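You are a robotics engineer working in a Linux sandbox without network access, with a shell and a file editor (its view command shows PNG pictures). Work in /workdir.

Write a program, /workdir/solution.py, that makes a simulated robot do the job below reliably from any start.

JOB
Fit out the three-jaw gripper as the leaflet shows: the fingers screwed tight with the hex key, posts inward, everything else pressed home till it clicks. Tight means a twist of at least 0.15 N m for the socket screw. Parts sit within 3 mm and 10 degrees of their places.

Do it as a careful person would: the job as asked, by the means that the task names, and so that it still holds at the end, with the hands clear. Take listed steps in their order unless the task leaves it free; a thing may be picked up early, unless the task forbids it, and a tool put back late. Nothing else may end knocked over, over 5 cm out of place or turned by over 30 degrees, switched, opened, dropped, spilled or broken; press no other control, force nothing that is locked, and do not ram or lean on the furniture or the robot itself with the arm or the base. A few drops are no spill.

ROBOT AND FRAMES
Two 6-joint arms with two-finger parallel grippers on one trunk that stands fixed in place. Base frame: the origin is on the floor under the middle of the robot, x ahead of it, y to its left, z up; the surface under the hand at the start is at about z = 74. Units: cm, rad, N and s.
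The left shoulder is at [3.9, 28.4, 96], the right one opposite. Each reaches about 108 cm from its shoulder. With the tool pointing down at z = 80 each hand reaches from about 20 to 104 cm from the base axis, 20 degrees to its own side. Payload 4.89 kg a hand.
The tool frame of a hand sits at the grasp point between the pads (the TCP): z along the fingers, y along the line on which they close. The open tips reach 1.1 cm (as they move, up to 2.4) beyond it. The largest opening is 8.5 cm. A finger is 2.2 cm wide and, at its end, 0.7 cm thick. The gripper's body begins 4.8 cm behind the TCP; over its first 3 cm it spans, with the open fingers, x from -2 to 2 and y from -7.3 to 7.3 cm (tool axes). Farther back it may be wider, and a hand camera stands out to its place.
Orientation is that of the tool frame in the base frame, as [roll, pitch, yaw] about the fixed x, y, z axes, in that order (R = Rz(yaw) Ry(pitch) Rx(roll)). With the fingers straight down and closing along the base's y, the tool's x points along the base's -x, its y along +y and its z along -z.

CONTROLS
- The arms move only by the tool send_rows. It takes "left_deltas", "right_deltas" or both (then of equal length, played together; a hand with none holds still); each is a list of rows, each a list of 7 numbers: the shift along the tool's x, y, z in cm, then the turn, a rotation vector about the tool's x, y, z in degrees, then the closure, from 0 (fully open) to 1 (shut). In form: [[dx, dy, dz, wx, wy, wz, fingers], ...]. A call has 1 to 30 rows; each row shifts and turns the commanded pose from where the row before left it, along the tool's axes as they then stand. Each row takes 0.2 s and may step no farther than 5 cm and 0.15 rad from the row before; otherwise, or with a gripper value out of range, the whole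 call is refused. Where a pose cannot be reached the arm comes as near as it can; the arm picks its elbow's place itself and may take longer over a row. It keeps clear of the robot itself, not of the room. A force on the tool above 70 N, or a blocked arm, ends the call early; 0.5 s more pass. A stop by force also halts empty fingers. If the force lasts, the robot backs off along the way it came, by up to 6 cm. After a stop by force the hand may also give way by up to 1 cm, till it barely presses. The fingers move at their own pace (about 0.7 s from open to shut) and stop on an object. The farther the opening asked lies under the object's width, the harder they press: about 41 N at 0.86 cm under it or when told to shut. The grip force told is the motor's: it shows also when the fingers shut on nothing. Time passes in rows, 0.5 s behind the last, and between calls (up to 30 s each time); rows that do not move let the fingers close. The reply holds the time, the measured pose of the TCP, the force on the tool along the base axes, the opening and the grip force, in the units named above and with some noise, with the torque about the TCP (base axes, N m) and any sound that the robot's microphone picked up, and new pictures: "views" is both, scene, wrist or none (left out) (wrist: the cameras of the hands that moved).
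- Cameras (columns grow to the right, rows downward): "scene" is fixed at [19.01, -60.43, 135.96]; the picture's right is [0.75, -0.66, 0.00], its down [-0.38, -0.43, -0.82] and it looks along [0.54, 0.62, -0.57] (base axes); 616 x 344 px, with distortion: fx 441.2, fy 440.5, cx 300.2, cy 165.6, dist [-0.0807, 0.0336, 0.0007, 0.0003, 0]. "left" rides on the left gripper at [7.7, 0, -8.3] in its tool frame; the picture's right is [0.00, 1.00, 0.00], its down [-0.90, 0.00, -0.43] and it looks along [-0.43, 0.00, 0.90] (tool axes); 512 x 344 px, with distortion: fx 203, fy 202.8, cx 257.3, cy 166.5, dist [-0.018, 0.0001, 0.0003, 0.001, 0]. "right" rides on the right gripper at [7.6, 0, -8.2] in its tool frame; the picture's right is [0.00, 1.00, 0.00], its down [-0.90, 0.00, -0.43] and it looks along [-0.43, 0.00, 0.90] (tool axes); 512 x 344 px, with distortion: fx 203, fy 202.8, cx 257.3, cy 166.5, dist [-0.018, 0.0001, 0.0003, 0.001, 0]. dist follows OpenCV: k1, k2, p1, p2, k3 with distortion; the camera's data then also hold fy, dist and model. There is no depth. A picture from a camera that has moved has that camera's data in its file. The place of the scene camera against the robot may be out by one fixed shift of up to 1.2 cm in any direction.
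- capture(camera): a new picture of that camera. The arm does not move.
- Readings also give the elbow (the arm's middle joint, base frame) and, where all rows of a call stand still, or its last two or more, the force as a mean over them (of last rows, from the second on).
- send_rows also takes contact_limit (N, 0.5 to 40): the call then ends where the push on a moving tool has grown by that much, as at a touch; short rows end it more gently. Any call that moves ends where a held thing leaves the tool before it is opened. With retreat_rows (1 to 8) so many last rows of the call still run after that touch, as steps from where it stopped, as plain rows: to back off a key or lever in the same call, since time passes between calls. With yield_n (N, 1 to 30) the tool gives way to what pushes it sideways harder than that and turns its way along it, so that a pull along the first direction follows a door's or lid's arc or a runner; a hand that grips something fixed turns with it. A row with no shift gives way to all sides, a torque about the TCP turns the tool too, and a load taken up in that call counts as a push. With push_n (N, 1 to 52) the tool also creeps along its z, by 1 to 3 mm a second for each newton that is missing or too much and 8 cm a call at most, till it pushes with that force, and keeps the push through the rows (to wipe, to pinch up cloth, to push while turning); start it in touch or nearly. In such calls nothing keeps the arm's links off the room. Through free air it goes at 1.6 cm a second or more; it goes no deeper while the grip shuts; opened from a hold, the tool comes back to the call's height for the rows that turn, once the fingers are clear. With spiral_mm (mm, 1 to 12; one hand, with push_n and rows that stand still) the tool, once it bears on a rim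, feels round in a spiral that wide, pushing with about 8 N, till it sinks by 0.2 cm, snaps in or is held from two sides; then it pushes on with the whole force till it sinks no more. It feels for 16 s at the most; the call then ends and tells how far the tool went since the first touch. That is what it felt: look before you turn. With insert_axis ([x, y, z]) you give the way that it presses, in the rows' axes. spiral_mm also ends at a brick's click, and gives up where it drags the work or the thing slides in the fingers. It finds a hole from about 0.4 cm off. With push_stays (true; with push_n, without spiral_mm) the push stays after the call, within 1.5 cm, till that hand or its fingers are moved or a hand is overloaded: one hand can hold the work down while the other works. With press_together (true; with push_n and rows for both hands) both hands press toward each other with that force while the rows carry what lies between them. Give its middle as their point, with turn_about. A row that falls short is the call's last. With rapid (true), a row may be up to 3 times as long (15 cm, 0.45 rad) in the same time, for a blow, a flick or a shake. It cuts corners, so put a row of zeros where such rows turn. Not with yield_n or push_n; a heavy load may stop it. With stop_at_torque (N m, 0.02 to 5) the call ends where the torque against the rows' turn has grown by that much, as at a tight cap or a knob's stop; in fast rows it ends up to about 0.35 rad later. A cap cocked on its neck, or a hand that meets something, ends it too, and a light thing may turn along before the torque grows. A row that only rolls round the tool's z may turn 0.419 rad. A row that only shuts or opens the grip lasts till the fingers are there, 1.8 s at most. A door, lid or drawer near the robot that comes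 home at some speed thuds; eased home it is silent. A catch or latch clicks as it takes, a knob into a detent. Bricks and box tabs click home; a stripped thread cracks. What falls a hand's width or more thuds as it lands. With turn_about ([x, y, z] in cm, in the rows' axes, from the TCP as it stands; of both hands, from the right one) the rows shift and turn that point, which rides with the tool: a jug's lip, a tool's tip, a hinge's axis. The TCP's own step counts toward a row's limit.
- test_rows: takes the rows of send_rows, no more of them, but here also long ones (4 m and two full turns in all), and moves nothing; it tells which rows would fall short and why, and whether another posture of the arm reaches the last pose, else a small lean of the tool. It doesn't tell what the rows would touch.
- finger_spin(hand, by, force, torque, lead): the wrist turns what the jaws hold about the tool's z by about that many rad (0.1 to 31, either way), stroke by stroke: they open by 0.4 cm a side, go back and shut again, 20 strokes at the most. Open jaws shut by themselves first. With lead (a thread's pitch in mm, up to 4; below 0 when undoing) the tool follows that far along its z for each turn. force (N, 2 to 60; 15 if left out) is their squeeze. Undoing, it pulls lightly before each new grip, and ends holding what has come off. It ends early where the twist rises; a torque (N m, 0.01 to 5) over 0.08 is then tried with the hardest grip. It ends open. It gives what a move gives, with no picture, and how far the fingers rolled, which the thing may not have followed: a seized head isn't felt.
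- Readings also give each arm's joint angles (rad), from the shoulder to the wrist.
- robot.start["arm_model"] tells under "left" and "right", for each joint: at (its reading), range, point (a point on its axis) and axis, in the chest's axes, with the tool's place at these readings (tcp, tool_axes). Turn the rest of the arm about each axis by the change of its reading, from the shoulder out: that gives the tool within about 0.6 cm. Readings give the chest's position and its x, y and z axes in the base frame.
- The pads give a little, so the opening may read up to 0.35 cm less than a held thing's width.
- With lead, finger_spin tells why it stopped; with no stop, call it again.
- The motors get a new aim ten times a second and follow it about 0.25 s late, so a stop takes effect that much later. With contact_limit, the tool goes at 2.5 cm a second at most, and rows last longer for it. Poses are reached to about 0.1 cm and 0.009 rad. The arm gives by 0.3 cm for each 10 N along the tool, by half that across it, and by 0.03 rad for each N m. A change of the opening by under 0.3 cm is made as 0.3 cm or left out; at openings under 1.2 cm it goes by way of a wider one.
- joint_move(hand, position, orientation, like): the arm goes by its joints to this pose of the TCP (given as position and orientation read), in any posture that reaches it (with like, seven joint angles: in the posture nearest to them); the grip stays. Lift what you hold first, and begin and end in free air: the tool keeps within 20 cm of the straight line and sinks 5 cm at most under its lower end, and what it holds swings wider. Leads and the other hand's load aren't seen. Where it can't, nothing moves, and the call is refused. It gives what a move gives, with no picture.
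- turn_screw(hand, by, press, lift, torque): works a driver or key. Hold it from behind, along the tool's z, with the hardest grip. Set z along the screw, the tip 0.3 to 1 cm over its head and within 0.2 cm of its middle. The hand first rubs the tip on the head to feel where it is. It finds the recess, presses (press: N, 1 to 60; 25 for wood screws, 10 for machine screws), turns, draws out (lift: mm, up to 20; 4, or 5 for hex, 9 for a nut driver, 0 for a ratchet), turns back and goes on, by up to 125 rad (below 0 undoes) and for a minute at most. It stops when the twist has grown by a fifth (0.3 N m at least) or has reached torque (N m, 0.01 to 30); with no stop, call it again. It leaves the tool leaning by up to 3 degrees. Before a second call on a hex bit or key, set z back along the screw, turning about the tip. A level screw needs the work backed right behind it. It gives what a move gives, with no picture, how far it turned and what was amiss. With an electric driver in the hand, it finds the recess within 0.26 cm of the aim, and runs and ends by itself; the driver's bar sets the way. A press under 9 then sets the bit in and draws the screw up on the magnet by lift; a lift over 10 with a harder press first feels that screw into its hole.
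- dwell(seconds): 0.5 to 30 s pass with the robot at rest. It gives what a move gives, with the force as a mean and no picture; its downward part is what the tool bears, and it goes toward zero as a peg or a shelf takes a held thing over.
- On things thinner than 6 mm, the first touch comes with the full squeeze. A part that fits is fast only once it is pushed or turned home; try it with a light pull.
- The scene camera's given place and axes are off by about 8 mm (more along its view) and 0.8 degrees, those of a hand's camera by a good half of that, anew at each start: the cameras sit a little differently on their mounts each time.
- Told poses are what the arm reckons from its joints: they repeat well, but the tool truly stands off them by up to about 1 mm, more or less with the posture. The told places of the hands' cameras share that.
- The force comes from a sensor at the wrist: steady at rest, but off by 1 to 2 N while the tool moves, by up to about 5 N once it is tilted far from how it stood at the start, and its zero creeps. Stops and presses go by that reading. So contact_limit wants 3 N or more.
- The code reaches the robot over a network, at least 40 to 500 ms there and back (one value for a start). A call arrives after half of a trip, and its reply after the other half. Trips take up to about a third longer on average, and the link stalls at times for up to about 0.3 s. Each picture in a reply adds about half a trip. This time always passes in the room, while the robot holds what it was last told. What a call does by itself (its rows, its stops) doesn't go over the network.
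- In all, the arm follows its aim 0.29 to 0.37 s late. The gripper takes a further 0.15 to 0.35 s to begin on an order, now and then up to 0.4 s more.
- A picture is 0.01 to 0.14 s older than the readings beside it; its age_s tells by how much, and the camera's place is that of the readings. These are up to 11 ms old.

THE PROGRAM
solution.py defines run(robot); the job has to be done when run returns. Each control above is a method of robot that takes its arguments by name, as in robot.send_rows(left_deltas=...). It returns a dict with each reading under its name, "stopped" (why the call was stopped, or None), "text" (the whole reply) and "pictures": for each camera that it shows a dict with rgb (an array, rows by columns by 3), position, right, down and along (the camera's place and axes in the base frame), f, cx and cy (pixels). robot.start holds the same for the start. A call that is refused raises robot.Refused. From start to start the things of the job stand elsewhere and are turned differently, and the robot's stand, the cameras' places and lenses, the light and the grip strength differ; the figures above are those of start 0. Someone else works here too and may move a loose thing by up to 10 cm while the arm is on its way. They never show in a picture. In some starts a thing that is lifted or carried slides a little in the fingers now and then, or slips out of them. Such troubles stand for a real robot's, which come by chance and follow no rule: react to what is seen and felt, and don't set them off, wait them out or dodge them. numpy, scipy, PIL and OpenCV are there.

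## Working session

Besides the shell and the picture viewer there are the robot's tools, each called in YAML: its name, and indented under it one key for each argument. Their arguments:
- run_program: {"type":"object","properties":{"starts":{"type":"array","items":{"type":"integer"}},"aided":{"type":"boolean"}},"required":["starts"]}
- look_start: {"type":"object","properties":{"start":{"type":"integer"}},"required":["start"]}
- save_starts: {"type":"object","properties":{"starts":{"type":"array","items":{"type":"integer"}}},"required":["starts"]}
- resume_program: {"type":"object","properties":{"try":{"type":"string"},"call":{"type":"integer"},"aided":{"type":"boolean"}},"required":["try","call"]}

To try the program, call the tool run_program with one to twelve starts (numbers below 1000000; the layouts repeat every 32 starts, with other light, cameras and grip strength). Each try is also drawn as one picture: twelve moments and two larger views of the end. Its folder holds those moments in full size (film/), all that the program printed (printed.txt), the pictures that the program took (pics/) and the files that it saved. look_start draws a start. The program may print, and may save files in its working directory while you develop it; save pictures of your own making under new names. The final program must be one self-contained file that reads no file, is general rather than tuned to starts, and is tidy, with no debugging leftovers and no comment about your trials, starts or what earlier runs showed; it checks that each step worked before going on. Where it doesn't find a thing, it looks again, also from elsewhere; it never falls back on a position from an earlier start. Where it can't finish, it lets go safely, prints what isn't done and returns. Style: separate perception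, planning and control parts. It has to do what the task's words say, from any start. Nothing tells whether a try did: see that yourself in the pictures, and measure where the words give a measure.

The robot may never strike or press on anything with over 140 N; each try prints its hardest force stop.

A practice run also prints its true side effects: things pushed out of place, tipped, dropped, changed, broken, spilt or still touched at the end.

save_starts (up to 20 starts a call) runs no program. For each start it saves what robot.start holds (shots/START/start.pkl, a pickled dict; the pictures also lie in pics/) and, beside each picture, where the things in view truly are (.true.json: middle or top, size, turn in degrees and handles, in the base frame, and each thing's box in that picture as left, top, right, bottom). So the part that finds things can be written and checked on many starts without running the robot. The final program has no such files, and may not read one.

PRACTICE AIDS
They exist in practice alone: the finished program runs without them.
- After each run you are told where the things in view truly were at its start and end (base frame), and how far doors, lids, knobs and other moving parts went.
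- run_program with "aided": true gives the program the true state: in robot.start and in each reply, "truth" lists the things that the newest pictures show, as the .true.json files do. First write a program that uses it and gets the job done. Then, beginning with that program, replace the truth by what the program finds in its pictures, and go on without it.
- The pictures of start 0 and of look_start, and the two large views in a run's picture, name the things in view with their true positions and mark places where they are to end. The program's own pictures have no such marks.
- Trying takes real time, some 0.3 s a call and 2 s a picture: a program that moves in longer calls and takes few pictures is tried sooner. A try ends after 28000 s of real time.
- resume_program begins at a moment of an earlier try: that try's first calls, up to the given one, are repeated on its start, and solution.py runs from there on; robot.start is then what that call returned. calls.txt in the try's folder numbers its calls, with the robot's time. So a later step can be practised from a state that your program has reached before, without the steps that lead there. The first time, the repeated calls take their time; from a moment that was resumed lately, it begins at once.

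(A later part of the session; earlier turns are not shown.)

```bash
cd /workdir; cat src/c_plan.py
```

```text
# ======================================================================
# Planning
# ======================================================================

TRAVEL = 94.0           # the height at which an empty hand passes over everything
KEY_TRAVEL = 99.0       # the same with the key in it
PARK = {"left": Pose([50, 35, 102], tool()), "right": Pose([48, -46, 102], tool())}


def first(choices):
    return next(filter(None, choices), None)


def free_yaw(hand, position):
    """The tool's yaw at which the wrist is in the middle of its roll."""
    reach = position[:2] - vec(6, 42 * SIDE[hand])
    return heading(reach) + SIDE[hand] * np.degrees(np.arcsin(13.6 / max(norm(reach), 20)))


def lean_and_yaw(hand, pose):
    """A pose's orientation as a lean from the vertical and a yaw within the wrist's roll."""
    lean, middle = swing(-UP, pose.R[:, 2]), free_yaw(hand, pose.p)
    return lean, middle + wrap(heading(-turn(-lean) @ pose.R[:, 0]) - middle)


def poses_between(hand, start, end, step):
    """Poses a row apart; the yaw goes the way round that the wrist can follow."""
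    a, b = (np.r_[pose.p, *lean_and_yaw(hand, pose)] for pose in (start, end))
    d = b - a
    only_rolls = norm(d[:3]) < 0.1 and norm(d[3:6]) < 0.3
    turning = norm(d[3:6]) + abs(d[6])
    count = max(1, int(np.ceil(max(norm(d[:3]) / step, turning / (22 if only_rolls else 8.4)) - 1e-6)))
    states = [a + d * (i + 1) / count for i in range(count)]
    return [Pose(s[:3], turn(s[3:6]) @ tool(s[6])) for s in states]


def rows_along(hand, path, step):
    rows, last = [], path[0]
    for start, end in zip(path, path[1:]):
        for pose in poses_between(hand, start, end, step):
            change = last.inverse() @ pose
            row = np.r_[change.p, turn_vector(change.R)]
            if abs(row[5]) > 8.5:
                row[:5] = 0
            rows.append(row)
            last = last @ Pose(row[:3], turn(row[3:]))
    return rows


class Arm:
    """One arm's kinematics; angles count from those at which the robot describes it."""

    def __init__(self, model, chest):
        used = [i for i, axis in enumerate(model["axis"]) if any(axis)]
        self.points = chest @ np.array(model["point"])[used]
        self.axes = np.array(model["axis"])[used] @ chest.R.T
        self.limits = np.degrees(np.array(model["range"]) - np.array(model["at"])[:, None])[used]
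        self.tool = chest @ Pose(model["tcp"], np.array(model["tool_axes"]).T)

    def forward(self, angles):
        frame, points, axes = Pose(), [], []
        for point, axis, R in zip(self.points, self.axes, turn(self.axes * angles[:, None])):
            points.append(frame @ point)
            axes.append(frame.R @ axis)
            frame = frame @ Pose(point - R @ point, R)
        return frame @ self.tool, np.array(points), np.array(axes)

    def spine(self, goal):
        """Points along the arm from the elbow to the hand with the tool at a pose; None if that is out of reach."""
        angles = np.zeros(6)
        for _ in range(30):
            pose, points, axes = self.forward(angles)
            z = pose.R[:, 2]
            error = np.r_[goal.p - pose.p, 30 * np.cross(z, goal.R[:, 2])]
            if norm(error) < 0.05:
                break
            jacobian = np.c_[np.cross(axes, pose.p - points), 30 * (axes - np.outer(axes @ z, z))].T
            step = np.degrees(np.linalg.solve(jacobian.T @ jacobian + 4 * np.eye(6), jacobian.T @ error))
            angles = np.clip(angles + step / max(1, np.abs(step).max() / 25), *(self.limits + vec(10, -10)).T)
        else:
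            return None
        if norm((points[3] - points[0])[:2]) < 15.5 or min(points[5, 0], goal.p[0]) < 23:
            return None
        middle = self.limits[5].mean()
        if abs(wrap(turn_vector(goal.R @ pose.R.T) @ axes[5] - middle)) > self.limits[5, 1] - middle - 15:
            return None
        return np.vstack([np.linspace(a, b, 6) for a, b in zip(points[2:], points[3:])])


@cache
def hand_points(gap):
    """Points on the fingers and points on the rest of the hand."""
    solids = hand_solids(gap)
    return np.vstack([s.skin(0.5) for s in solids[:4]]), np.vstack([s.skin(1.2) for s in solids[4:]])


@dataclass
class Grip:
    hand: str
    part: Part
    pose: Pose
    width: float
    opening: float
    ready: bool             # whether the part can go on to its place from this grip, or has to be laid down first

    @property
    def held(self):
        """The part's pose in the tool frame."""
        return self.pose.inverse() @ self.part.pose

    @property
    def hover(self):
        return self.pose.ahead(-8)


def stands_out(kind):
    """How much of a lying part's head is left free for the second hand."""
    return {PIN: 1.3, SCREW: 1.45, LOOSE_KEY: 3.2}.get(kind, 1.7)


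def held_by_head(kind):
    """A lying part's pose in the hand that has taken it over."""
    depth = {PIN: 1.0, SCREW: 0.95, LOOSE_KEY: 2.7}.get(kind, 1.4)
    return Pose([0, 0, tip_reach(2) - depth + kind.half_length], DOWN)


def width_across(kind, z):
    """A part's width under fingers that close across its axis at z."""
    return 2 * float(kind.radius(z + np.linspace(-0.9, 0.9, 7)).max())


def ways_to_hold(part, ready):
    """Each as: the point between the pads, the closing direction, the width, how far the tips may pass, a cost."""
    kind, centre, (along, across, axis) = part.kind, part.pose.p, part.pose.R.T
    if kind is KEY:
        return [(centre + 4.2 * axis, across, 1.9, 2.5, 0)]
    if kind is FINGER:
        bar = centre - 1.6 * axis
        if part.usable:
            return [(bar + x * along, across, 2.0, 0.5, abs(x)) for x in (0, 0.8)] + [(bar, along, 5.2, 0.5, 4)]
        ways = ((bar, along, 5.2), (bar + along, across, 2.0), (bar + along, axis, 1.15))
        return [(point, way, width, 0.8, 0) for point, way, width in ways if abs(way[2]) < 0.5]
    if abs(axis[2]) > 0.9:
        return [(centre + 0.2 * UP, towards(yaw), width_across(kind, 0), 0.75, 0) for yaw in range(0, 180, 20)]
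    across = unit(np.cross(UP, axis))
    deepest = float(kind.radius(kind.half_length)) - 0.12
    if ready:
        z = kind.half_length - stands_out(kind) - 1.1
        return [(centre + z * axis, across, width_across(kind, z), min(deepest, 0.4) if kind is SCREW else deepest, 0)]
    return [(centre + z * axis, turn(UP, skew) @ across, width_across(kind, z), deepest, 2 * abs(z) + abs(skew) / 12)
            for z in (0, 0.8, -0.8) for skew in (0, 20, -20, 40, -40)] + [
        (centre, turn(UP, skew) @ axis, 2 * kind.half_length, deepest, 2 + abs(skew) / 8)
        for skew in (0, 12, -12) if kind.is_round]


LAY_ANGLES = np.array(list(itertools.product(range(-60, 33, 4), range(-32, 33, 4))))
LAY_LEANS = np.array([tool(0, pitch, roll) for pitch, roll in LAY_ANGLES])


def lean_to_lay(kind, held_turn):
    """The tool's lean that brings a held part nearest to its posture of use, and how far off that leaves it."""
    off = kind.tipped(LAY_LEANS[:, 2] @ held_turn)
    best = np.argmin(off + 0.2 * np.abs(LAY_ANGLES).sum(1))
    return LAY_LEANS[best], off[best]


def stances(hand, part, ready):
    """Every way worth trying for the fingers to stand round a part, the cheapest first.

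    Each as: a cost, the pose of the point midway between the fingertips, the width, how far the tips may pass."""
    kind = part.kind
    rolls = (0,) if ready and not kind.lies else (0, 8, -8, 16, -16) + (() if ready else (26, -26))
    pitches, sides = ((0,), (0,)) if ready else ((0, 12, -12, 24, -24, 36, -36, 48, -48), (0, 0.7, -0.7))
    leans = [(abs(roll) / 8 + abs(pitch) / 15, turn(X, roll) @ turn(Y, pitch)) for roll in rolls for pitch in pitches]
    bearable = 15 + max(0, kind.tipped(part.pose.R[2]) - 90)
    found = []
    for (point, way, width, deepest, cost), sign in itertools.product(ways_to_hold(part, ready), (1, -1)):
        y = sign * way
        square = part.axis if ready and kind.lies and kind is not SCREW else y
        z = unit(square * square[2] - UP)
        level = np.c_[np.cross(y, z), y, z]
        cost += abs(wrap(heading(-level[:, 0]) - free_yaw(hand, point))) / 200
        for dearer, lean in leans:
            pose = Pose(point, level @ lean)
            if not part.usable:
                dearer += max(0, lean_to_lay(kind, pose.R.T @ part.pose.R)[1] - bearable) / 5
            found += [(cost + dearer + abs(x), pose @ Pose(-x * X), width, deepest) for x in sides]
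    return sorted(found, key=lambda stance: stance[0])


class Terrain:
    """How high things stand over the table, with a margin above and around them."""
    CORNER, CELL, SIZE = vec(0, -90), 0.5, 360

    def __init__(self, solids):
        skin = np.vstack([solid.skin(max(0.7, solid.half.max() / 30)) for solid in solids])
        tops = np.full((self.SIZE, self.SIZE), TABLE + 1.2)
        np.maximum.at(tops, self.cells(skin), skin[:, 2])
        self.tops = ndimage.maximum_filter(tops, 7) + 1.5

    def cells(self, points):
        return tuple(np.clip((points[:, :2] - self.CORNER) / self.CELL, 0, self.SIZE - 1).astype(int).T)

    def lack(self, points):
        """How far these points would have to rise to be clear of it."""
        return (self.tops[self.cells(points)] - points[:, 2]).max()


def load_points(gap, kind=None, held=None):
    """Points on the hand and on what it holds, in the tool frame."""
    load = [solid.skin(0.7) for solid in placed(kind.solids, held)] if kind else []
    return np.vstack([*hand_points(round(gap, 1)), *load])


class Planner:
    """Chooses grips, places and poses that the arms reach with room to spare."""

    def __init__(self, bench, start):
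        chest = Pose(start["chest position"], np.array(start["chest axes"]).T)
        self.bench, self.failed = bench, []
        self.arms = {hand: Arm(start["arm_model"][hand], chest) for hand in SIDE}
        self.parked = {hand: np.vstack([self.arms[hand].spine(PARK[hand]), PARK[hand].p]) for hand in SIDE}

    def reaches(self, hand, *poses):
        tall = [rod(7, 0, 12.6).placed(self.bench.frame), *self.bench.key.solids]
        for pose in poses:
            spine = self.arms[hand].spine(pose)
            if spine is None or clearance(self.bench.room(), spine).min() < 7 or clearance(tall, spine[:-3]).min() < 6:
                return False
            if norm(spine[:, None] - self.parked[OTHER[hand]]).min() < 19:
                return False
        return True

    def nearby(self, point, but=None):
        """The obstacles that a hand at this point could meet, the nearest first."""
        solids = [(s.distance(point), s) for s in self.bench.obstacles(but)]
        return [s for distance, s in sorted(solids, key=lambda pair: pair[0]) if distance < 28]

    @staticmethod
    def has_room(pose, gap, obstacles, margin):
        """Whether the hand stays clear, even if it is off to any side by the margin."""
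        fingers, rest = hand_points(round(gap, 1))
        fingers, rest = ((pose @ fingers)[:, None] + ring(margin, 0, 4)), pose @ rest
        for solid in obstacles:
            distance = solid.distance(pose.p)
            if distance < 4 + gap / 2 and solid.distance(fingers).min() < 0.05:
                return False
            if distance < 20 and solid.distance(rest).min() < 0.4 + 1.5 * margin:
                return False
        return True

    def has_failed(self, grip):
        return any(norm(grip.pose.p - pose.p) < 0.7 and abs(grip.pose.R[:, 1] @ pose.R[:, 1]) > 0.98
                   for pose in self.failed)

    def find_grip(self, hand, part, ready, accept=lambda grip: True):
        """The best grip on a part: upright, deep and wide open, as far as its surroundings allow."""
        if ready and not part.usable or not 22 < norm(part.pose.p[:2] - self.arms[hand].points[0, :2]) < 95:
            return None
        obstacles = self.nearby(part.pose.p, part)
        body = np.vstack([s.skin(0.5) for s in placed(part.kind.solids, part.pose)])
        best, least = None, np.inf
        for cost, tips, width, deepest in stances(hand, part, ready):
            if cost >= least:
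                break
            local = tips.local(body)
            between = local[np.abs(local[:, 0]) < 1.15, 1]
            tips, span = tips @ Pose(Y * (between.max() + between.min()) / 2), np.ptp(between)
            depths = [*zip(np.linspace(deepest, min(deepest, 0.3), 3), (0, 1, 2))] + ([] if ready else [(0.12, 6)])
            grips = [(shallow + (1.6 / spare) ** 2 - 1, spare / 5,
                      Grip(hand, part, tips.ahead(depth - tip_reach(width)), width, min(span + spare, FULL_GAP), ready))
                     for depth, shallow in depths for spare in (1.6, 1.0, 0.6)]
            _, margin, easiest = grips[-1]
            if not (self.has_room(easiest.pose, easiest.opening, obstacles, margin) and accept(easiest)
                    and self.reaches(hand, easiest.pose, easiest.hover.at_height(TRAVEL))):
                continue
            for dearer, margin, grip in sorted(grips, key=lambda choice: choice[0]):
                way_out = [grip.pose.ahead(-2), grip.pose.ahead(-5), grip.hover, grip.hover.shifted(4 * UP)]
                if (cost + dearer < least and not self.has_failed(grip)
                        and self.has_room(grip.pose, width, obstacles, 0)
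                        and all(self.has_room(pose, grip.opening, obstacles, margin) for pose in [grip.pose, *way_out])
                        and all(clearance(obstacles, body + pose.p - grip.pose.p).min() > 0 for pose in way_out)):
                    best, least = grip, cost + dearer
        return best

    def lift_off(self, grip, points):
        """The nearest pose back along a grip at which the hand and its part are clear of everything."""
        terrain = Terrain(self.bench.obstacles())
        poses = [grip.pose.ahead(-distance) for distance in np.arange(3, 8.0)]
        return first(pose for pose in poses if terrain.lack(pose @ points) <= 0) or grip.hover

    def low_way(self, hand, start, goal, points):
        """A path to above the goal, close over the table and what stands on it, so that a fall does little harm."""
        terrain, poses, heights = Terrain(self.bench.obstacles()), [start, *poses_between(hand, start, goal, 3)], []
        for pose in poses:
            spine = self.arms[hand].spine(pose)
            arm = [] if spine is None else (spine[:, None] + ring(4.5, -5, 6))
            heights.append(pose.p[2] + terrain.lack(np.vstack([pose @ points, *arm])))
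        heights = np.minimum(ndimage.maximum_filter1d(heights, 3), KEY_TRAVEL)
        heights[[0, -1]] = np.maximum(heights[[0, -1]], [start.p[2], goal.p[2]])
        path = [pose.at_height(z) for pose, z in zip(poses, ndimage.grey_closing(heights, 5))]
        return [path[0], *path]

    def mount_pose(self, hand, kind, held, place, gap):
        """The tool pose that puts a held part at its place on the fixture; round parts may turn as they like."""
        home = self.bench.fixtures[hand] @ place
        obstacles = self.nearby(home.p)
        poses = [home @ Pose(R=turn(UP, yaw)) @ held.inverse() for yaw in range(0, 360, 15 if kind.is_round else 360)]
        poses.sort(key=lambda pose: abs(lean_and_yaw(hand, pose)[1] - free_yaw(hand, pose.p)))
        if not self.reaches(hand, poses[0], poses[0].at_height(TRAVEL)):
            return None
        for margin, pose in itertools.product((0.6, 0.3, 0.1), poses[:16]):
            if self.has_room(pose, gap, obstacles, margin):
                return pose
        return None

    def holder_pose(self, hand, held):
        """The tool pose that stands the held key in its holder, turned as it was if the arm can."""
        poses = [self.bench.key.pose @ Pose(R=turn(UP, yaw)) @ held.inverse() for yaw in (0, 180)]
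        return first(pose for pose in poses if self.reaches(hand, pose, pose.at_height(TRAVEL)))

    def ready_grip(self, hand, part, place):
        """A grip from which the part can go on to its place: in the same hand, or a lying part in the other."""
        kind = part.kind
        if not kind.lies:
            return self.find_grip(hand, part, True,
                                  lambda g: self.mount_pose(hand, kind, g.held, place, g.width + 1) is not None)
        taker, held = OTHER[hand], held_by_head(kind)
        goal = self.holder_pose(taker, held) if kind is LOOSE_KEY else self.mount_pose(taker, kind, held, place, 3)
        return goal and self.find_grip(hand, part, True)

    def any_grip(self, part):
        return first(self.find_grip(hand, part, False) for hand in self.hands_for(part))

    @staticmethod
    def hands_for(part):
        return sorted(SIDE, key=lambda hand: -SIDE[hand] * part.pose.p[1])

    def open_spots(self, hand):
        """Places on bare table where both hands can get at a thing, the roomiest first."""
        bench = self.bench
        spots = bench.frame @ grid(np.arange(bench.front + 7, 8, 1.5), np.arange(-30, 30.1, 1.5))
        spots = spots[spots[:, 0] > 32]
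        unlucky = [Solid(pose.at_height(TABLE), [0.1] * 3) for pose in self.failed]
        room = np.minimum(clearance(bench.obstacles()[1:] + unlucky, spots + UP), 7)
        return spots[np.argsort(0.08 * np.abs(spots[:, 1] - 6 * SIDE[hand]) - room)[:40]]

    def lay_down_pose(self, hand, kind, held, gap):
        """A tool pose that puts a held part on open table, as near to its posture of use as may be.

        After a grip has failed, another spot and another turn are chosen."""
        lean, _ = lean_to_lay(kind, held.R)
        yaws = np.roll([0, 45, 90, -45, 135, -90], -len(self.failed))
        for spot, yaw in itertools.product(self.open_spots(hand), yaws):
            turned = Pose(R=turn(UP, free_yaw(hand, spot) + yaw * SIDE[hand]) @ lean)
            points = turned @ load_points(gap, kind, held)
            pose = turned.shifted(spot - vec(*(turned @ held.p)[:2], points[:, 2].min()))
            obstacles, way_out = self.nearby(spot), [pose.shifted(0.5 * UP), pose.ahead(-6)]
            if (clearance(obstacles, points + pose.p + UP).min() > 0.8 and self.reaches(hand, *way_out)
                    and all(self.has_room(step, gap, obstacles, 0.6) for step in way_out)):
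                return pose
        raise Failed(f"there is no room to lay the {kind.name} down")

    def meeting(self, giver, kind, held):
        """The poses of both hands, leaning toward each other, at which one takes the part's head from the other.

        They meet as low as there is room for, and well inside the table's edge."""
        taker, head, bench = OTHER[giver], kind.half_length * UP, self.bench
        taking = Pose(R=turn(X, -45 * SIDE[taker]) @ tool())
        R = min((turn(X, -45 * SIDE[giver]) @ tool(yaw) for yaw in (90, -90)),
                key=lambda R: R @ held.R[:, 2] @ taking.R[:, 2])
        giving = Pose(R=turn(swing(R @ held.R[:, 2], -taking.R[:, 2])) @ R)
        giving, taking = (pose.shifted(-(pose @ own @ head)) for pose, own in
                          ((giving, held), (taking, held_by_head(kind))))
        empty = [pose.ahead(-back) @ load_points(3.5) for pose in (giving, taking) for back in (0, 5, 10)]
        points = np.vstack([giving @ load_points(3.5, kind, held), *empty])
        terrain = Terrain(bench.obstacles())
        spots = grid(np.maximum(bench.frame.p[0] + np.arange(-18, -10, 1.5), 35), np.arange(-12, 12.1, 2))
        spots[:, 2] = [terrain.lack(points + spot) for spot in spots]
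        inside = bench.frame.local(spots)[:, 0] - bench.front
        for spot in spots[np.argsort(spots[:, 2] + 0.1 * np.abs(spots[:, 1]) - 0.4 * inside)]:
            poses = giving.shifted(spot), taking.shifted(spot)
            if all(self.reaches(hand, pose, pose.ahead(-10)) for hand, pose in zip((giver, taker), poses)):
                return poses
        raise Failed(f"there is no room to hand the {kind.name} over")

    def turns_screw(self, hand, place):
        """Whether a hand can work the key over a screw."""
        above = Pose(self.bench.frame @ place.p, tool(free_yaw(hand, self.bench.frame @ place.p)))
        return self.reaches(hand, above.at_height(KEY_TRAVEL), above.at_height(KEY_TRAVEL - 6))

    def gauge_pose(self, hand, length):
        """A tool pose at which the held key's tip stands on open table."""
        for spot in self.open_spots(hand):
            pose = Pose(spot + length * UP, tool(free_yaw(hand, spot)))
            if self.has_room(pose, 2, self.nearby(spot), 0.6) and self.reaches(hand, pose):
                return pose
        raise Failed("there is no room to gauge the key")

    def key_grip(self, key, place):
        """A grip on the key by a hand that can turn this screw, and as many of the others as may be."""
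        hands = sorted(self.hands_for(key), key=lambda hand: -sum(self.turns_screw(hand, p) for p in PLACES[SCREW]))
        return first(self.find_grip(hand, key, True) for hand in hands if self.turns_screw(hand, place))

    def stays_in_reach(self, part):
        """Whether a part could still be taken when all that comes before it is mounted."""
        bench, kinds = self.bench, list(PLACES)
        mounted, parts = bench.mounted, bench.parts
        bench.mounted = [Part(kind, bench.frame @ place) for kind in kinds[:kinds.index(part.kind) + 1]
                         for place in PLACES[kind]]
        bench.parts = []
        grips = [self.find_grip(hand, part, True) for hand in SIDE]
        bench.mounted, bench.parts = mounted, parts
        return any(grips)
```

```bash
cd /workdir; cat src/d_control.py; sed -n 1,260p src/e_job.py
```

```text
# ======================================================================
# Control
# ======================================================================

class Hands:
    """Moves the two hands along paths of poses and keeps track of what they were told."""

    def __init__(self, robot):
        self.robot, self.reply, self.clicks = robot, robot.start, 0
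        self.aim = {hand: self.pose(hand) for hand in SIDE}
        self.opening = {hand: 0.0 if self.squeeze(hand) > 10 else self.gap(hand) for hand in SIDE}
        self.gripped = {hand: self.gap(hand) for hand in SIDE}      # the gap at which the fingers last came to rest
        self.mount = {hand: Pose(CAMERA_MOUNT.p, CAMERA_MOUNT.R) for hand in SIDE}

    def pose(self, hand):
        R = Rotation.from_euler("xyz", self.reply[hand + "_orientation"]).as_matrix()
        return Pose(self.reply[hand + "_position"], R)

    def gap(self, hand):
        return float(np.clip(self.reply[hand + "_finger_gap"], 0, FULL_GAP))

    def squeeze(self, hand):
        return self.reply[hand + "_gripper_force"]

    def force(self, hand):
        return norm(vec(*self.reply[hand + "_wrist_force"]))

    def twist(self, hand):
        return self.reply[hand + "_torque"][2]

    def send(self, rows, views="none", **options):
        """Plays six-number rows at the present openings; tells why they were stopped, if so."""
        count = max(map(len, rows.values()))
        deltas = {}
        for hand, own in rows.items():
            closure = float(np.clip(1 - self.opening[hand] / FULL_GAP, 0, 1))
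            own = list(own) + [np.zeros(6)] * (count - len(own))
            deltas[hand + "_deltas"] = [[*map(float, row), closure] for row in own]
        for first in range(0, count, 30):
            piece = {name: own[first:first + 30] for name, own in deltas.items()}
            self.reply = self.robot.send_rows(**piece, **options, views=views if first + 30 >= count else "none")
            self.clicks += "snap" in str(self.reply.get("heard"))
            if self.reply["stopped"]:
                break
        return self.reply["stopped"]

    def move(self, paths, step=4.5, **options):
        rows = {hand: rows_along(hand, [self.aim[hand], *path], step) for hand, path in paths.items()}
        stopped = self.send(rows, **options)
        for hand, path in paths.items():
            self.aim[hand] = self.reckon_aim(hand, path[-1], bool(stopped) or "push_n" in options)
        return stopped

    def reckon_aim(self, hand, goal, cut_short):
        """Where the commanded pose now lies: at the goal, unless the readings say otherwise."""
        now = self.pose(hand)
        error = now.p - goal.p
        p = goal.p + np.where(np.abs(error) > 0.12, error, 0.25 * error)
        if cut_short:
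            p[2] = now.p[2]
        return Pose(p, now.R if norm(turn_vector(now.R.T @ goal.R)) > 0.5 else goal.R)

    def go(self, paths, **options):
        """Moves through free air and makes sure that the hands arrive."""
        for _ in range(3):
            stopped = self.move(paths, **options)
            if stopped:
                raise Failed(f"a move was stopped ({stopped})")
            if all(is_near(self.pose(hand), path[-1], 0.25, 1.5) for hand, path in paths.items()):
                return
            if any(self.force(hand) > 12 for hand in paths):
                raise Failed("a hand has met something")
            paths = {hand: [path[-1]] * 3 for hand, path in paths.items()}
        raise Failed("an arm does not get where it should")

    def way_to(self, hand, goal):
        """An empty hand's path to a pose: straight if it is close by, else up, over and down."""
        now = self.aim[hand]
        if is_near(now.at_height(0), goal.at_height(0), 1.5, 12):
            return [goal]
        return [now.at_height(max(now.p[2], TRAVEL)), goal.at_height(max(goal.p[2], TRAVEL)), goal]

    def touch(self, hand, goal, limit=4, step=0.2):
        """Moves toward a pose until something is felt; tells how far short it ended."""
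        self.move({hand: [goal]}, step, contact_limit=limit)
        return norm(self.pose(hand).p - goal.p) if self.reply["stopped"] else 0.0

    def push(self, hand, force, **options):
        """Pushes along the tool for a moment."""
        self.move({hand: [self.aim[hand]] * 4}, push_n=force, **options)

    def roll(self, hand, angle, pivot, pace=12, **options):
        """Rolls the tool clockwise, as seen from above, about a point that rides with it."""
        count = int(np.ceil(abs(angle) / pace))
        stopped = self.send({hand: [vec(0, 0, 0, 0, 0, angle / count)] * count}, turn_about=pivot.tolist(), **options)
        self.aim[hand] = self.pose(hand)
        return stopped

    def back_off(self, hand, distance):
        """Draws back along the tool from a contact; the commanded pose may lie deeper than the tool does."""
        self.move({hand: [self.aim[hand].ahead(-distance)]}, 1.5)

    def set_gap(self, hand, gap):
        self.opening[hand] = gap
        self.send({hand: [np.zeros(6)]})
        self.gripped[hand] = self.gap(hand)
        return self.gap(hand)

    def holds(self, hand):
        return self.opening[hand] == 0 and self.gap(hand) > 0.35

    def views(self):
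        return [View(picture, hand, self.pose(hand), self.mount[hand], self.gap(hand))
                for hand, picture in self.reply["pictures"].items() if hand in SIDE]

    def look(self, paths):
        """Moves, lets the hands come to rest, and gives what their cameras see."""
        stopped = self.move({hand: [*path, path[-1], path[-1]] for hand, path in paths.items()}, views="wrist")
        if stopped:
            raise Failed(f"a move was stopped ({stopped})")
        return [view for view in self.views() if view.hand in paths]


# ======================================================================
# The job
# ======================================================================

TIGHT = 0.25            # N m, with a margin over the twist that is asked for
SCREW_TRAVEL = 0.8      # from where a screw rests to where it is home
STROKE = 0.1            # how far a screw sinks in one stroke of the wrist
RECESS = 0.5            # how far the key goes into a screw's head
KEY_REACH = 10.3        # the key is gripped anew once its tip has slid this far beyond the TCP


class Job:
    """The leaflet's steps, each made of looking, planning, moving and checking."""

    def __init__(self, robot):
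        self.robot, self.hands = robot, Hands(robot)
        self.bench = self.planner = None
        self.troubles, self.upset = (Failed, robot.Refused), False
        self.held = {}      # hand: the kind of part in it, and that part's pose in the tool frame

    # ---- Looking

    def survey(self, hub, round_=0):
        """Both hands look over their halves of the table, from other places in each round."""
        stations = [((-14, 34, 0, -10), (5, 34, 0, 0), (5, 14, 0, 0), (-14, 14, 0, -10)),
                    ((-6, 30, 70, 0), (10, 32, 40, 0), (8, 20, 60, 0), (-12, 20, 60, 0))][round_ % 2]
        views = []
        for hand in SIDE:
            self.hands.opening[hand] = FULL_GAP
        for x, y, yaw, pitch in stations:
            views += self.hands.look({hand: self.hands.way_to(hand, Pose(
                [max(hub[0] + x, 36), np.clip(hub[1] + side * y, -42, 40), 95], tool(side * yaw, pitch)))
                for hand, side in SIDE.items()})
        return views

    def circle(self, hand, hub, height):
        """One hand looks at the fixture from four sides."""
        self.make_way(hand)
        views = []
        for yaw in (90, 0, -90, -179):
            pose = Pose([*hub[:2], height], tool(yaw * SIDE[hand]))
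            views += self.hands.look({hand: [pose] if views else self.hands.way_to(hand, pose)})
        return views

    def get_bearings(self):
        """Finds the fixture, fits both cameras to it, and finds the parts."""
        fixture, _ = find_fixture(self.hands.views())
        overview = self.survey(fixture.p)
        fixtures, views = {}, list(overview)
        for hand in SIDE:
            close = self.circle(hand, fixture.p, 86.5)
            fixtures[hand], share = calibrate(close + [v for v in overview[4:] if v.hand == hand], fixture)
            if share < 0.6:
                raise Failed("the gripper's body was not made out")
            views += close
        self.bench = Bench(fixtures, overview)
        if not self.take_stock(views):
            self.take_stock(views + self.survey(fixture.p, 1))
        if self.bench.key is None:
            raise Failed("the key is not to be seen")
        self.planner = Planner(self.bench, self.robot.start)

    def take_stock(self, views):
        """Finds the loose parts; tells whether all of them showed beyond doubt."""
        bench, looks = self.bench, [Look(view, self.bench) for view in views]
        bench.parts = find_parts(looks, bench, {KEY: 1, LOOSE_KEY: int(bench.disturbed)})
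        if bench.loose(KEY):
            bench.key = bench.loose(KEY)[0]
        elif bench.key:
            self.find_holder(looks)
        wanted = {kind: len(places) - sum(p.kind is kind for p in bench.mounted) for kind, places in PLACES.items()}
        bench.parts += find_parts(looks, bench, wanted)
        return sum(part.quality > 0.2 for part in bench.parts) > sum(wanted.values())

    def find_holder(self, looks):
        """Follows the key's empty holder if it has been moved."""
        place = self.bench.key.pose
        holder = first(find_parts(looks, self.bench, {HOLDER: 1}))
        if holder and 0.6 < norm((holder.pose.p - place.p)[:2]) < 12:
            place.p[:2] = holder.pose.p[:2]

    def search(self):
        """Looks for all the loose parts anew, and from more places if some do not show."""
        hub = self.bench.frame.p
        views = self.survey(hub) + self.circle("left", hub, 90.5)
        if not self.take_stock(views):
            self.take_stock(views + self.survey(hub, 1))

    def sight(self, part, hand, pose):
        """Looks at a part from a pose and corrects its place; tells whether it was where it was thought to be."""
        bench, kind = self.bench, part.kind
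        self.make_way(hand)
        look = Look(self.hands.look({hand: self.hands.way_to(hand, pose)})[0], bench)
        for other in bench.parts:
            if other is not part:
                look.hide(other)
        earlier = part.looks if kind.lies and bench.near_fixture(part.pose.p, 1.5) else []
        found = fit_posture(kind, part.posture, part.pose.p, 0, [look, *earlier], bench)
        rate(found, found.looks)
        if not found.plain:
            found = first(find_parts([look], bench, {kind: 1}))
        if found is None and bench.near_fixture(part.pose.p, 1):
            return True     # the fixture may hide it from here
        if found is None:
            bench.parts.remove(part)
            raise Failed(f"the {kind.name} is not where it was seen")
        way = UP if kind.is_round else X
        if kind in (KEY, PIN, PAD) and (found.pose.R @ way) @ (part.pose.R @ way) < 0:
            found.reverse()
        if kind is PAD and bench.disturbed:
            find_bore(found)
        same = norm(found.pose.p - part.pose.p) < 0.6 and (found.pose.R @ way) @ (part.pose.R @ way) > 0.94
        part.pose, part.quality, part.posture, part.looks = found.pose, found.quality, found.posture, found.looks
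        return same

    # ---- Handling

    def is_parked(self, hand):
        return is_near(self.hands.aim[hand], PARK[hand], 1, 5)

    def make_way(self, hand):
        other = OTHER[hand]
        if not self.is_parked(other):
            self.hands.go({other: self.hands.way_to(other, PARK[other])})

    def carry_over(self, hand, goal):
        points = load_points(self.hands.gap(hand), *self.held[hand])
        self.hands.go({hand: self.planner.low_way(hand, self.hands.aim[hand], goal, points)})
        self.check_hold(hand)

    def carry(self, hand, goal):
        """Carries a load to a pose in free air; the last of the way down goes by feel, in case it hangs low."""
        self.carry_over(hand, goal)
        if not is_near(self.hands.aim[hand], goal, 0.25, 2) and self.hands.touch(hand, goal, 6, 0.5) > 0.3:
            raise Failed(f"the {self.held[hand][0].name} met something on its way down")
        self.check_hold(hand)

    def look_from(self, hand, pose):
        """What a loaded hand sees from a pose."""
        self.carry(hand, pose)
        return self.hands.look({hand: [pose]})[0]

    def grasp(self, part, plan):
        """Takes a part with the grip that a plan gives, after a close look; None if the plan gives none."""
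        for _ in range(3):
            grip = plan(part)
            if grip is None:
                return None
            self.hands.opening[grip.hand] = grip.opening
            if self.sight(part, grip.hand, grip.hover):
                break
        grip = plan(part)
        if grip is not None:
            self.close_on(grip)
        return grip

    def close_on(self, grip):
        """Goes down to a part, to the very table for a thin one, takes it and lifts it."""
        hands, hand, kind = self.hands, grip.hand, grip.part.kind
        self.make_way(hand)
        hands.opening[hand] = grip.opening
        hands.go({hand: hands.way_to(hand, grip.hover) + [grip.pose.ahead(-5)]})
        beyond = 0.35 if kind in (PIN, SCREW) else 0
        short = hands.touch(hand, grip.pose.ahead(beyond), 4, 0.35)
        if short > beyond + 0.3:
            self.give_up_grip(grip, f"something is in the way of the {kind.name}")
        if short:
            hands.back_off(hand, 0.08)
        gap = hands.set_gap(hand, 0)
        if not (abs(gap - grip.width) < 0.45 if grip.ready else gap > 0.4):
            self.give_up_grip(grip, f"the fingers did not close on the {kind.name}")
        self.bench.parts.remove(grip.part)
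        self.held[hand] = LOOSE_KEY if kind is KEY else kind, grip.held
        hands.go({hand: [self.planner.lift_off(grip, load_points(gap, *self.held[hand]))]}, step=2)
        self.check_hold(hand)

    def give_up_grip(self, grip, reason):
        self.hands.set_gap(grip.hand, grip.opening)
        self.hands.go({grip.hand: [grip.hover]})
        if grip.part.kind is not KEY:
            self.planner.failed.append(grip.pose)
        raise Failed(reason)

    def check_hold(self, hand):
        """Makes sure that a hand still has its part, and by the same place."""
        hands, (kind, held) = self.hands, self.held[hand]
        if not hands.holds(hand):
            del self.held[hand]
            raise Failed(f"the {kind.name} slipped from the fingers")
        if abs(hands.gap(hand) - hands.gripped[hand]) > 0.3:
            hands.gripped[hand] = hands.gap(hand)
            self.held[hand] = kind, held.shifted(-3.5 * hands.aim[hand].R[2])
            raise Failed(f"the {kind.name} slid down in the fingers")

    def lay_down(self, hand):
        """Puts what a hand holds on open table."""
        hands, (kind, held) = self.hands, self.held[hand]
        gap = min(hands.gap(hand) + 1.2, FULL_GAP)
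        pose = self.planner.lay_down_pose(hand, kind, held, gap)
        self.make_way(hand)
        self.carry_over(hand, pose.shifted(2 * UP))
        hands.touch(hand, pose.at_height(TABLE), 4, 0.3)
        self.check_hold(hand)
        lying = hands.pose(hand) @ held
        hands.move({hand: [hands.aim[hand].shifted(0.05 * UP)]})
        hands.set_gap(hand, gap)
        del self.held[hand]
        hands.back_off(hand, 6)
        posture = kind.postures[int(kind.tipped(lying.R[2]) > 60)]
        yaw = heading(lying.R[:, 2 if posture[0] else 0])
        self.bench.parts.append(Part(kind, resting(kind, posture, self.bench, *lying.p[:2], yaw), 1.0, posture))

    def relocate(self, part):
        grip = self.grasp(part, self.planner.any_grip)
        if grip is None:
            raise Failed(f"there is no room to grip the {part.kind.name}")
        self.lay_down(grip.hand)
        if not part.usable:
            self.search()

    def hand_over(self, giver):
        """The other hand takes a lying part by its head, so that it points along the fingers."""
        hands, taker, (kind, held) = self.hands, OTHER[giver], self.held[giver]
        giving, taking = self.planner.meeting(giver, kind, held)
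        width = 2 * kind.radius(kind.half_length)
        hands.opening[taker] = width + 1.8
        self.carry(giver, giving)
        hands.go({taker: hands.way_to(taker, taking.ahead(-10)) + [taking.ahead(-10), taking.ahead(-3)]})
        blocked = hands.touch(taker, taking, 5, 0.4) > 0.3
        if blocked or abs(hands.set_gap(taker, 0) - width) > 0.35:
            hands.set_gap(taker, width + 1.8)
            hands.go({taker: [taking.ahead(-10)]})
            raise Failed(f"the {kind.name} could not be handed over")
        hands.set_gap(giver, hands.gap(giver) + 1.6)
        del self.held[giver]
        self.held[taker] = kind, held_by_head(kind)
        back = giving.ahead(-10)
        hands.go({giver: [giving.ahead(-4).shifted(taking.R[:, 2]), back, back.at_height(TRAVEL), PARK[giver]]})
        self.check_hold(taker)
        return taker

    def fetch(self, kind, place=None):
        """Gets a part of this kind into a hand, ready to be mounted; tells which hand."""
        def plan(part):
            if kind is SCREW and self.bench.near_fixture(part.pose.p, 1):
                return None     # which end is the head does not show against the dark plate
            return first(self.planner.ready_grip(hand, part, place) for hand in self.planner.hands_for(part))

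        for _ in range(7):
            parts = self.bench.loose(kind)
            if not parts:
                raise Failed(f"no {kind.name} is to be seen")
            part = first(filter(plan, parts))
            if part is None:
                self.relocate(first(filter(self.planner.any_grip, parts)) or parts[0])
            elif grip := self.grasp(part, plan):
                return self.hand_over(grip.hand) if kind.lies else grip.hand
        raise Failed(f"no good grip on a {kind.name} was found")
```

```bash
cd /workdir; sed -n 260,580p src/e_job.py
```

```text
        raise Failed(f"no good grip on a {kind.name} was found")

    # ---- Mounting

    def insert(self, hand, place):
        """Sets the held part into its place, feeling for it if need be, and lets go; gives the tool's pose there."""
        hands, (kind, held) = self.hands, self.held[hand]
        gap = hands.gap(hand) + 1.2
        home = self.planner.mount_pose(hand, kind, held, place, gap)
        if home is None:
            raise Failed(f"there is no room to mount the {kind.name}")
        entry = 1.45 if kind is PIN else 1.25

        def height():
            return hands.pose(hand).p[2] - home.p[2]

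        self.carry(hand, home.shifted((entry + 1) * UP))
        hands.touch(hand, home.shifted(-0.3 * UP))
        if height() > 0.45:
            hands.push(hand, 8 if kind in (FINGER, SCREW) else 14, spiral_mm=4)
        if height() > entry - 0.35:
            hands.back_off(hand, 4)
            raise Failed(f"the {kind.name} did not go in")
        hands.set_gap(hand, gap)
        del self.held[hand]
        hands.back_off(hand, 4)
        return home

    def press_home(self, hand, kind, place, R):
        """Presses on a part's top with the shut fingers; tells how far it then stands proud."""
        hands = self.hands
        top = self.bench.fixtures[hand] @ place @ vec(POST * (kind is FINGER), 0, kind.half_length + tip_reach(0))
        pose = Pose(top, R)
        hands.go({hand: [pose.at_height(max(hands.aim[hand].p[2], top[2] + 2)), pose.shifted(2 * UP)]})
        hands.set_gap(hand, 0)
        hands.touch(hand, pose.shifted(-0.7 * UP))
        for force in (6,) if kind in (FINGER, SCREW) else (20, 34, 44):
            clicks = hands.clicks
            if hands.pose(hand).p[2] > top[2] - 0.45:
                hands.push(hand, force)
            if hands.clicks > clicks:
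                break
        proud = hands.pose(hand).p[2] - top[2]
        hands.back_off(hand, 4)
        return proud

    def pull_out(self, hand, kind, held, home):
        """Tries a part with a light pull; tells whether it came out, in which case the hand holds it."""
        hands, width = self.hands, 2 * kind.radius(kind.half_length - 0.2)
        hands.set_gap(hand, width + 1.2)
        hands.go({hand: [home.shifted(2.5 * UP)]})
        hands.touch(hand, home)
        if hands.set_gap(hand, 0) < 0.4:
            raise Failed(f"the {kind.name} is not in its place")
        if hands.touch(hand, hands.aim[hand].shifted(2 * UP), 10, 0.15) and hands.holds(hand):
            hands.set_gap(hand, width + 1.2)
            hands.back_off(hand, 4)
            return False
        self.held[hand] = kind, held
        hands.back_off(hand, 3)
        self.check_hold(hand)
        return True

    def mount(self, kind, place):
        """Mounts one part. A pin clicks one way round only, so one that stays loose is turned over."""
        for _ in range(4):
            hand = self.fetch(kind, place)
            held, clicks = self.held[hand][1], self.hands.clicks
            home = self.insert(hand, place)
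            proud = self.press_home(hand, kind, place, home.R)
            if proud < -0.45:
                raise Failed(f"the {kind.name} is not in its place")
            seated = abs(proud) < 0.3 if kind in (FINGER, SCREW) else self.hands.clicks > clicks
            if kind is PIN and proud < 0.25:
                held = held @ Pose(R=turn(X, 180))
            if seated or not self.pull_out(hand, kind, held, home.shifted(max(proud, 0) * UP)):
                self.bench.mounted.append(Part(kind, self.bench.frame @ place))
                return
            self.lay_down(hand)
        raise Failed(f"the {kind.name} does not go home")

    # ---- Screwing

    def key_hand(self):
        """The hand that holds the key, if any; a key that lies about is picked up."""
        if self.bench.loose(LOOSE_KEY):
            self.gauge_key(self.fetch(LOOSE_KEY))
        return first(self.held)

    def take_key(self, place):
        """Gets the key, well held, into a hand that can turn this screw; tells which hand."""
        hand = self.key_hand()
        if hand and self.planner.turns_screw(hand, place) and (self.held[hand][1] @ KEY_TIP)[2] < KEY_REACH:
            return hand
        self.put_key_back()
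        grip = self.grasp(self.bench.key, lambda key: self.planner.key_grip(key, place))
        if grip is None:
            raise Failed("the key cannot be taken")
        self.gauge_key(grip.hand)
        return grip.hand

    def gauge_key(self, hand):
        """Finds where the held key's tip is: its reach by touching the table, the rest by sight."""
        hands, held = self.hands, self.held[hand][1]
        tip = held @ KEY_TIP
        pose = self.planner.gauge_pose(hand, tip[2])
        view = self.look_from(hand, pose.shifted(3 * UP))
        if not hands.touch(hand, pose.shifted(-4 * UP), 4, 0.17):
            raise Failed("the key does not reach the table")
        tip[2] = hands.pose(hand).p[2] - TABLE + 0.05
        seen = find_key_tip(view, tip[2])
        self.held[hand] = LOOSE_KEY, held.shifted((tip if seen is None else seen) - held @ KEY_TIP)
        hands.back_off(hand, 3)

    def draw_tight(self, hand, tip, zero):
        """Turns on in small steps until the screw holds the twist, then eases off; tells whether it did."""
        hands = self.hands
        for _ in range(10):
            hands.roll(hand, 3, tip, pace=1.5)
            if hands.twist(hand) - zero > TIGHT:
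                hands.roll(hand, -6, tip, pace=2)
                return True
        return False

    def drive(self, hand, place):
        """Turns a screw in strokes, lifting the key and going back by whole flats, until it is tight.

        It breaks off where the key stops biting or slides far out of the fingers. Tells whether the screw
        got tight, and how far the key seems to have slid."""
        hands, tip = self.hands, self.held[hand][1] @ KEY_TIP
        head = self.bench.fixtures[hand] @ place @ (UP * SCREW.half_length)
        farthest, end = free_yaw(hand, head) + vec(166, -142)
        home = -RECESS - SCREW_TRAVEL
        yaw, due, slid, idle = farthest, -RECESS, 0.0, 0

        def over(lift):
            return Pose(head + lift * UP, tool(yaw)) @ Pose(-tip)

        def height():
            return (hands.pose(hand) @ tip - head)[2]

        self.carry(hand, over(1.5))
        zero = hands.twist(hand)
        for stroke in range(16):
            hands.touch(hand, over(home - 0.5), 4, 0.17)
            before = height()
            if stroke == idle == 1:
                hands.push(hand, 7, spiral_mm=3)
                head[:2] = (hands.pose(hand) @ tip)[:2]
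            if height() < home - 0.2:
                break
            stopped = hands.roll(hand, yaw - end, tip, push_n=4, stop_at_torque=0.1)
            self.check_hold(hand)
            if stopped and self.draw_tight(hand, tip, zero):
                return height() > home - 0.2, height() - home
            idle = 0 if before - height() > 0.6 * STROKE else idle + 1
            due = max(home, min(height(), due - (0 if idle else STROKE)))
            slid = height() - due
            if idle == 2 or not idle and tip[2] + slid > KEY_REACH:
                break
            lift = height() + 1.4
            hands.back_off(hand, 1.5)
            lean, yaw = lean_and_yaw(hand, hands.aim[hand])
            yaw = farthest - (farthest - yaw - 5) % 60
            hands.go({hand: [Pose(hands.aim[hand].p, turn(lean) @ tool(yaw)), over(lift)]})
            self.check_hold(hand)
        return False, slid

    def tighten(self, place):
        """Drives a screw home, gauging the key anew whenever it may have shifted in the fingers."""
        for _ in range(8):
            hand = self.take_key(place)
            tight, slid = self.drive(hand, place)
            self.hands.back_off(hand, 3)
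            self.held[hand] = LOOSE_KEY, self.held[hand][1].shifted(max(slid, 0) * UP)
            if slid > 0.15 or not tight:
                self.gauge_key(hand)
            if tight:
                return
        raise Failed("the screw does not get tight")

    def is_home(self, place):
        """Feels with the fingertips whether a screw's head is down on its finger."""
        for hand in sorted(SIDE, key=self.is_parked):
            if pose := self.planner.mount_pose(hand, SCREW, held_by_head(SCREW), place, 2.5):
                self.make_way(hand)
                self.hands.go({hand: self.hands.way_to(hand, pose.at_height(TRAVEL))})
                return self.press_home(hand, SCREW, place.shifted(-SCREW_TRAVEL * UP), pose.R) < 0.2
        raise Failed("the screw is out of reach")

    def check_screw(self, place):
        for _ in range(3):
            self.put_key_back()
            if self.is_home(place):
                return
            self.tighten(place)
        raise Failed("the screw does not go home")

    def stand_key(self, hand):
        """Stands the held key in its holder, which is looked for first."""
        hands, bench, held = self.hands, self.bench, self.held[hand][1]
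        home = self.planner.holder_pose(hand, held)
        if home is None:
            raise Failed("the key's holder is out of reach")
        before = bench.key.pose.p.copy()
        self.find_holder([Look(self.look_from(hand, home @ Pose([-7, 0, -6.5])), bench)])
        home = home.shifted(bench.key.pose.p - before)

        def is_in():
            return hands.pose(hand).p[2] - home.p[2] < 2.2

        self.carry(hand, home.shifted(5.5 * UP))
        hands.touch(hand, home.shifted(-0.2 * UP), 7, 0.25)
        if not is_in():
            hands.push(hand, 8, spiral_mm=6)
        self.check_hold(hand)
        if not is_in():
            raise Failed("the key did not go into its holder")
        hands.set_gap(hand, 3.5)
        del self.held[hand]
        bench.parts.append(bench.key)
        hands.back_off(hand, 8)
        self.sight(bench.key, hand, hands.aim[hand])

    def put_key_back(self):
        if hand := self.key_hand():
            self.stand_key(hand)
        if not self.bench.loose(KEY):
            raise Failed("the key is not to be seen")

    # ---- The whole

    def clear_round_fixture(self):
        """Moves the parts away that would be out of reach once the earlier ones are mounted."""
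        bench = self.bench
        for part in [p for p in bench.parts if clearance(TOWER, bench.frame.local(p.pose.p)) < 5]:
            if not self.planner.stays_in_reach(part):
                self.relocate(part)

    def park(self):
        for hand in SIDE:
            self.make_way(hand)

    def recover(self):
        """Draws the hands back and puts down what they hold."""
        hands = self.hands
        for hand in SIDE:
            if not self.is_parked(hand):
                hands.back_off(hand, 3)
        for hand, (kind, held) in list(self.held.items()):
            if not hands.holds(hand):
                del self.held[hand]
            elif kind is LOOSE_KEY and held.R[2, 2] < -0.9:
                self.gauge_key(hand)
                self.stand_key(hand)
            else:
                self.lay_down(hand)

    def attempt(self, step, *arguments, tries=12):
        """Does a step; after a failure it tidies up, looks everything over and tries again."""
        for _ in range(tries):
            try:
                if self.upset:
                    self.recover()
                    if self.planner:
                        self.bench.disturbed = True
                        self.search()
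                    self.upset = False
                step(*arguments)
                return True
            except self.troubles as trouble:
                print(f"Trouble: {trouble}")
                self.upset = True
        return False

    def let_go(self):
        """Leaves the work with empty hands; what cannot be put away is set down where it is."""
        hands = self.hands
        with suppress(*self.troubles):
            self.recover()
        with suppress(*self.troubles):
            for hand in list(self.held):
                hands.touch(hand, hands.aim[hand].at_height(TABLE), 4, 0.4)
                hands.set_gap(hand, min(hands.gap(hand) + 1.5, FULL_GAP))
                hands.back_off(hand, 8)
            self.park()

    def steps(self):
        """What there is to do, in the leaflet's order; each as its name, a method and its arguments."""
        def mounting(*kinds):
            return [(f"mount {kind.name} {i + 1}", self.mount, kind, place)
                    for kind in kinds for i, place in enumerate(PLACES[kind])]

        def each_screw(verb, method):
            return [(f"{verb} screw {i + 1}", method, place) for i, place in enumerate(PLACES[SCREW])]

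        return [*mounting(BLUE, RED, PUSHER, PIN, FINGER, SCREW), *each_screw("tighten", self.tighten),
                ("put the key back", self.put_key_back), *each_screw("check", self.check_screw),
                *mounting(PAD), ("draw the hands back", self.park)]

    def work(self):
        """Does the job as far as it can; gives the names of the steps that are left."""
        left = self.steps()
        if self.attempt(self.get_bearings, tries=3):
            self.attempt(self.clear_round_fixture, tries=3)
            while left and self.attempt(*left[0][1:]):
                left.pop(0)
        if left:
            self.let_go()
        return [name for name, *_ in left]


def run(robot):
    left = Job(robot).work()
    print("Not done: " + ", ".join(left) if left else "The gripper is fitted out.")
```

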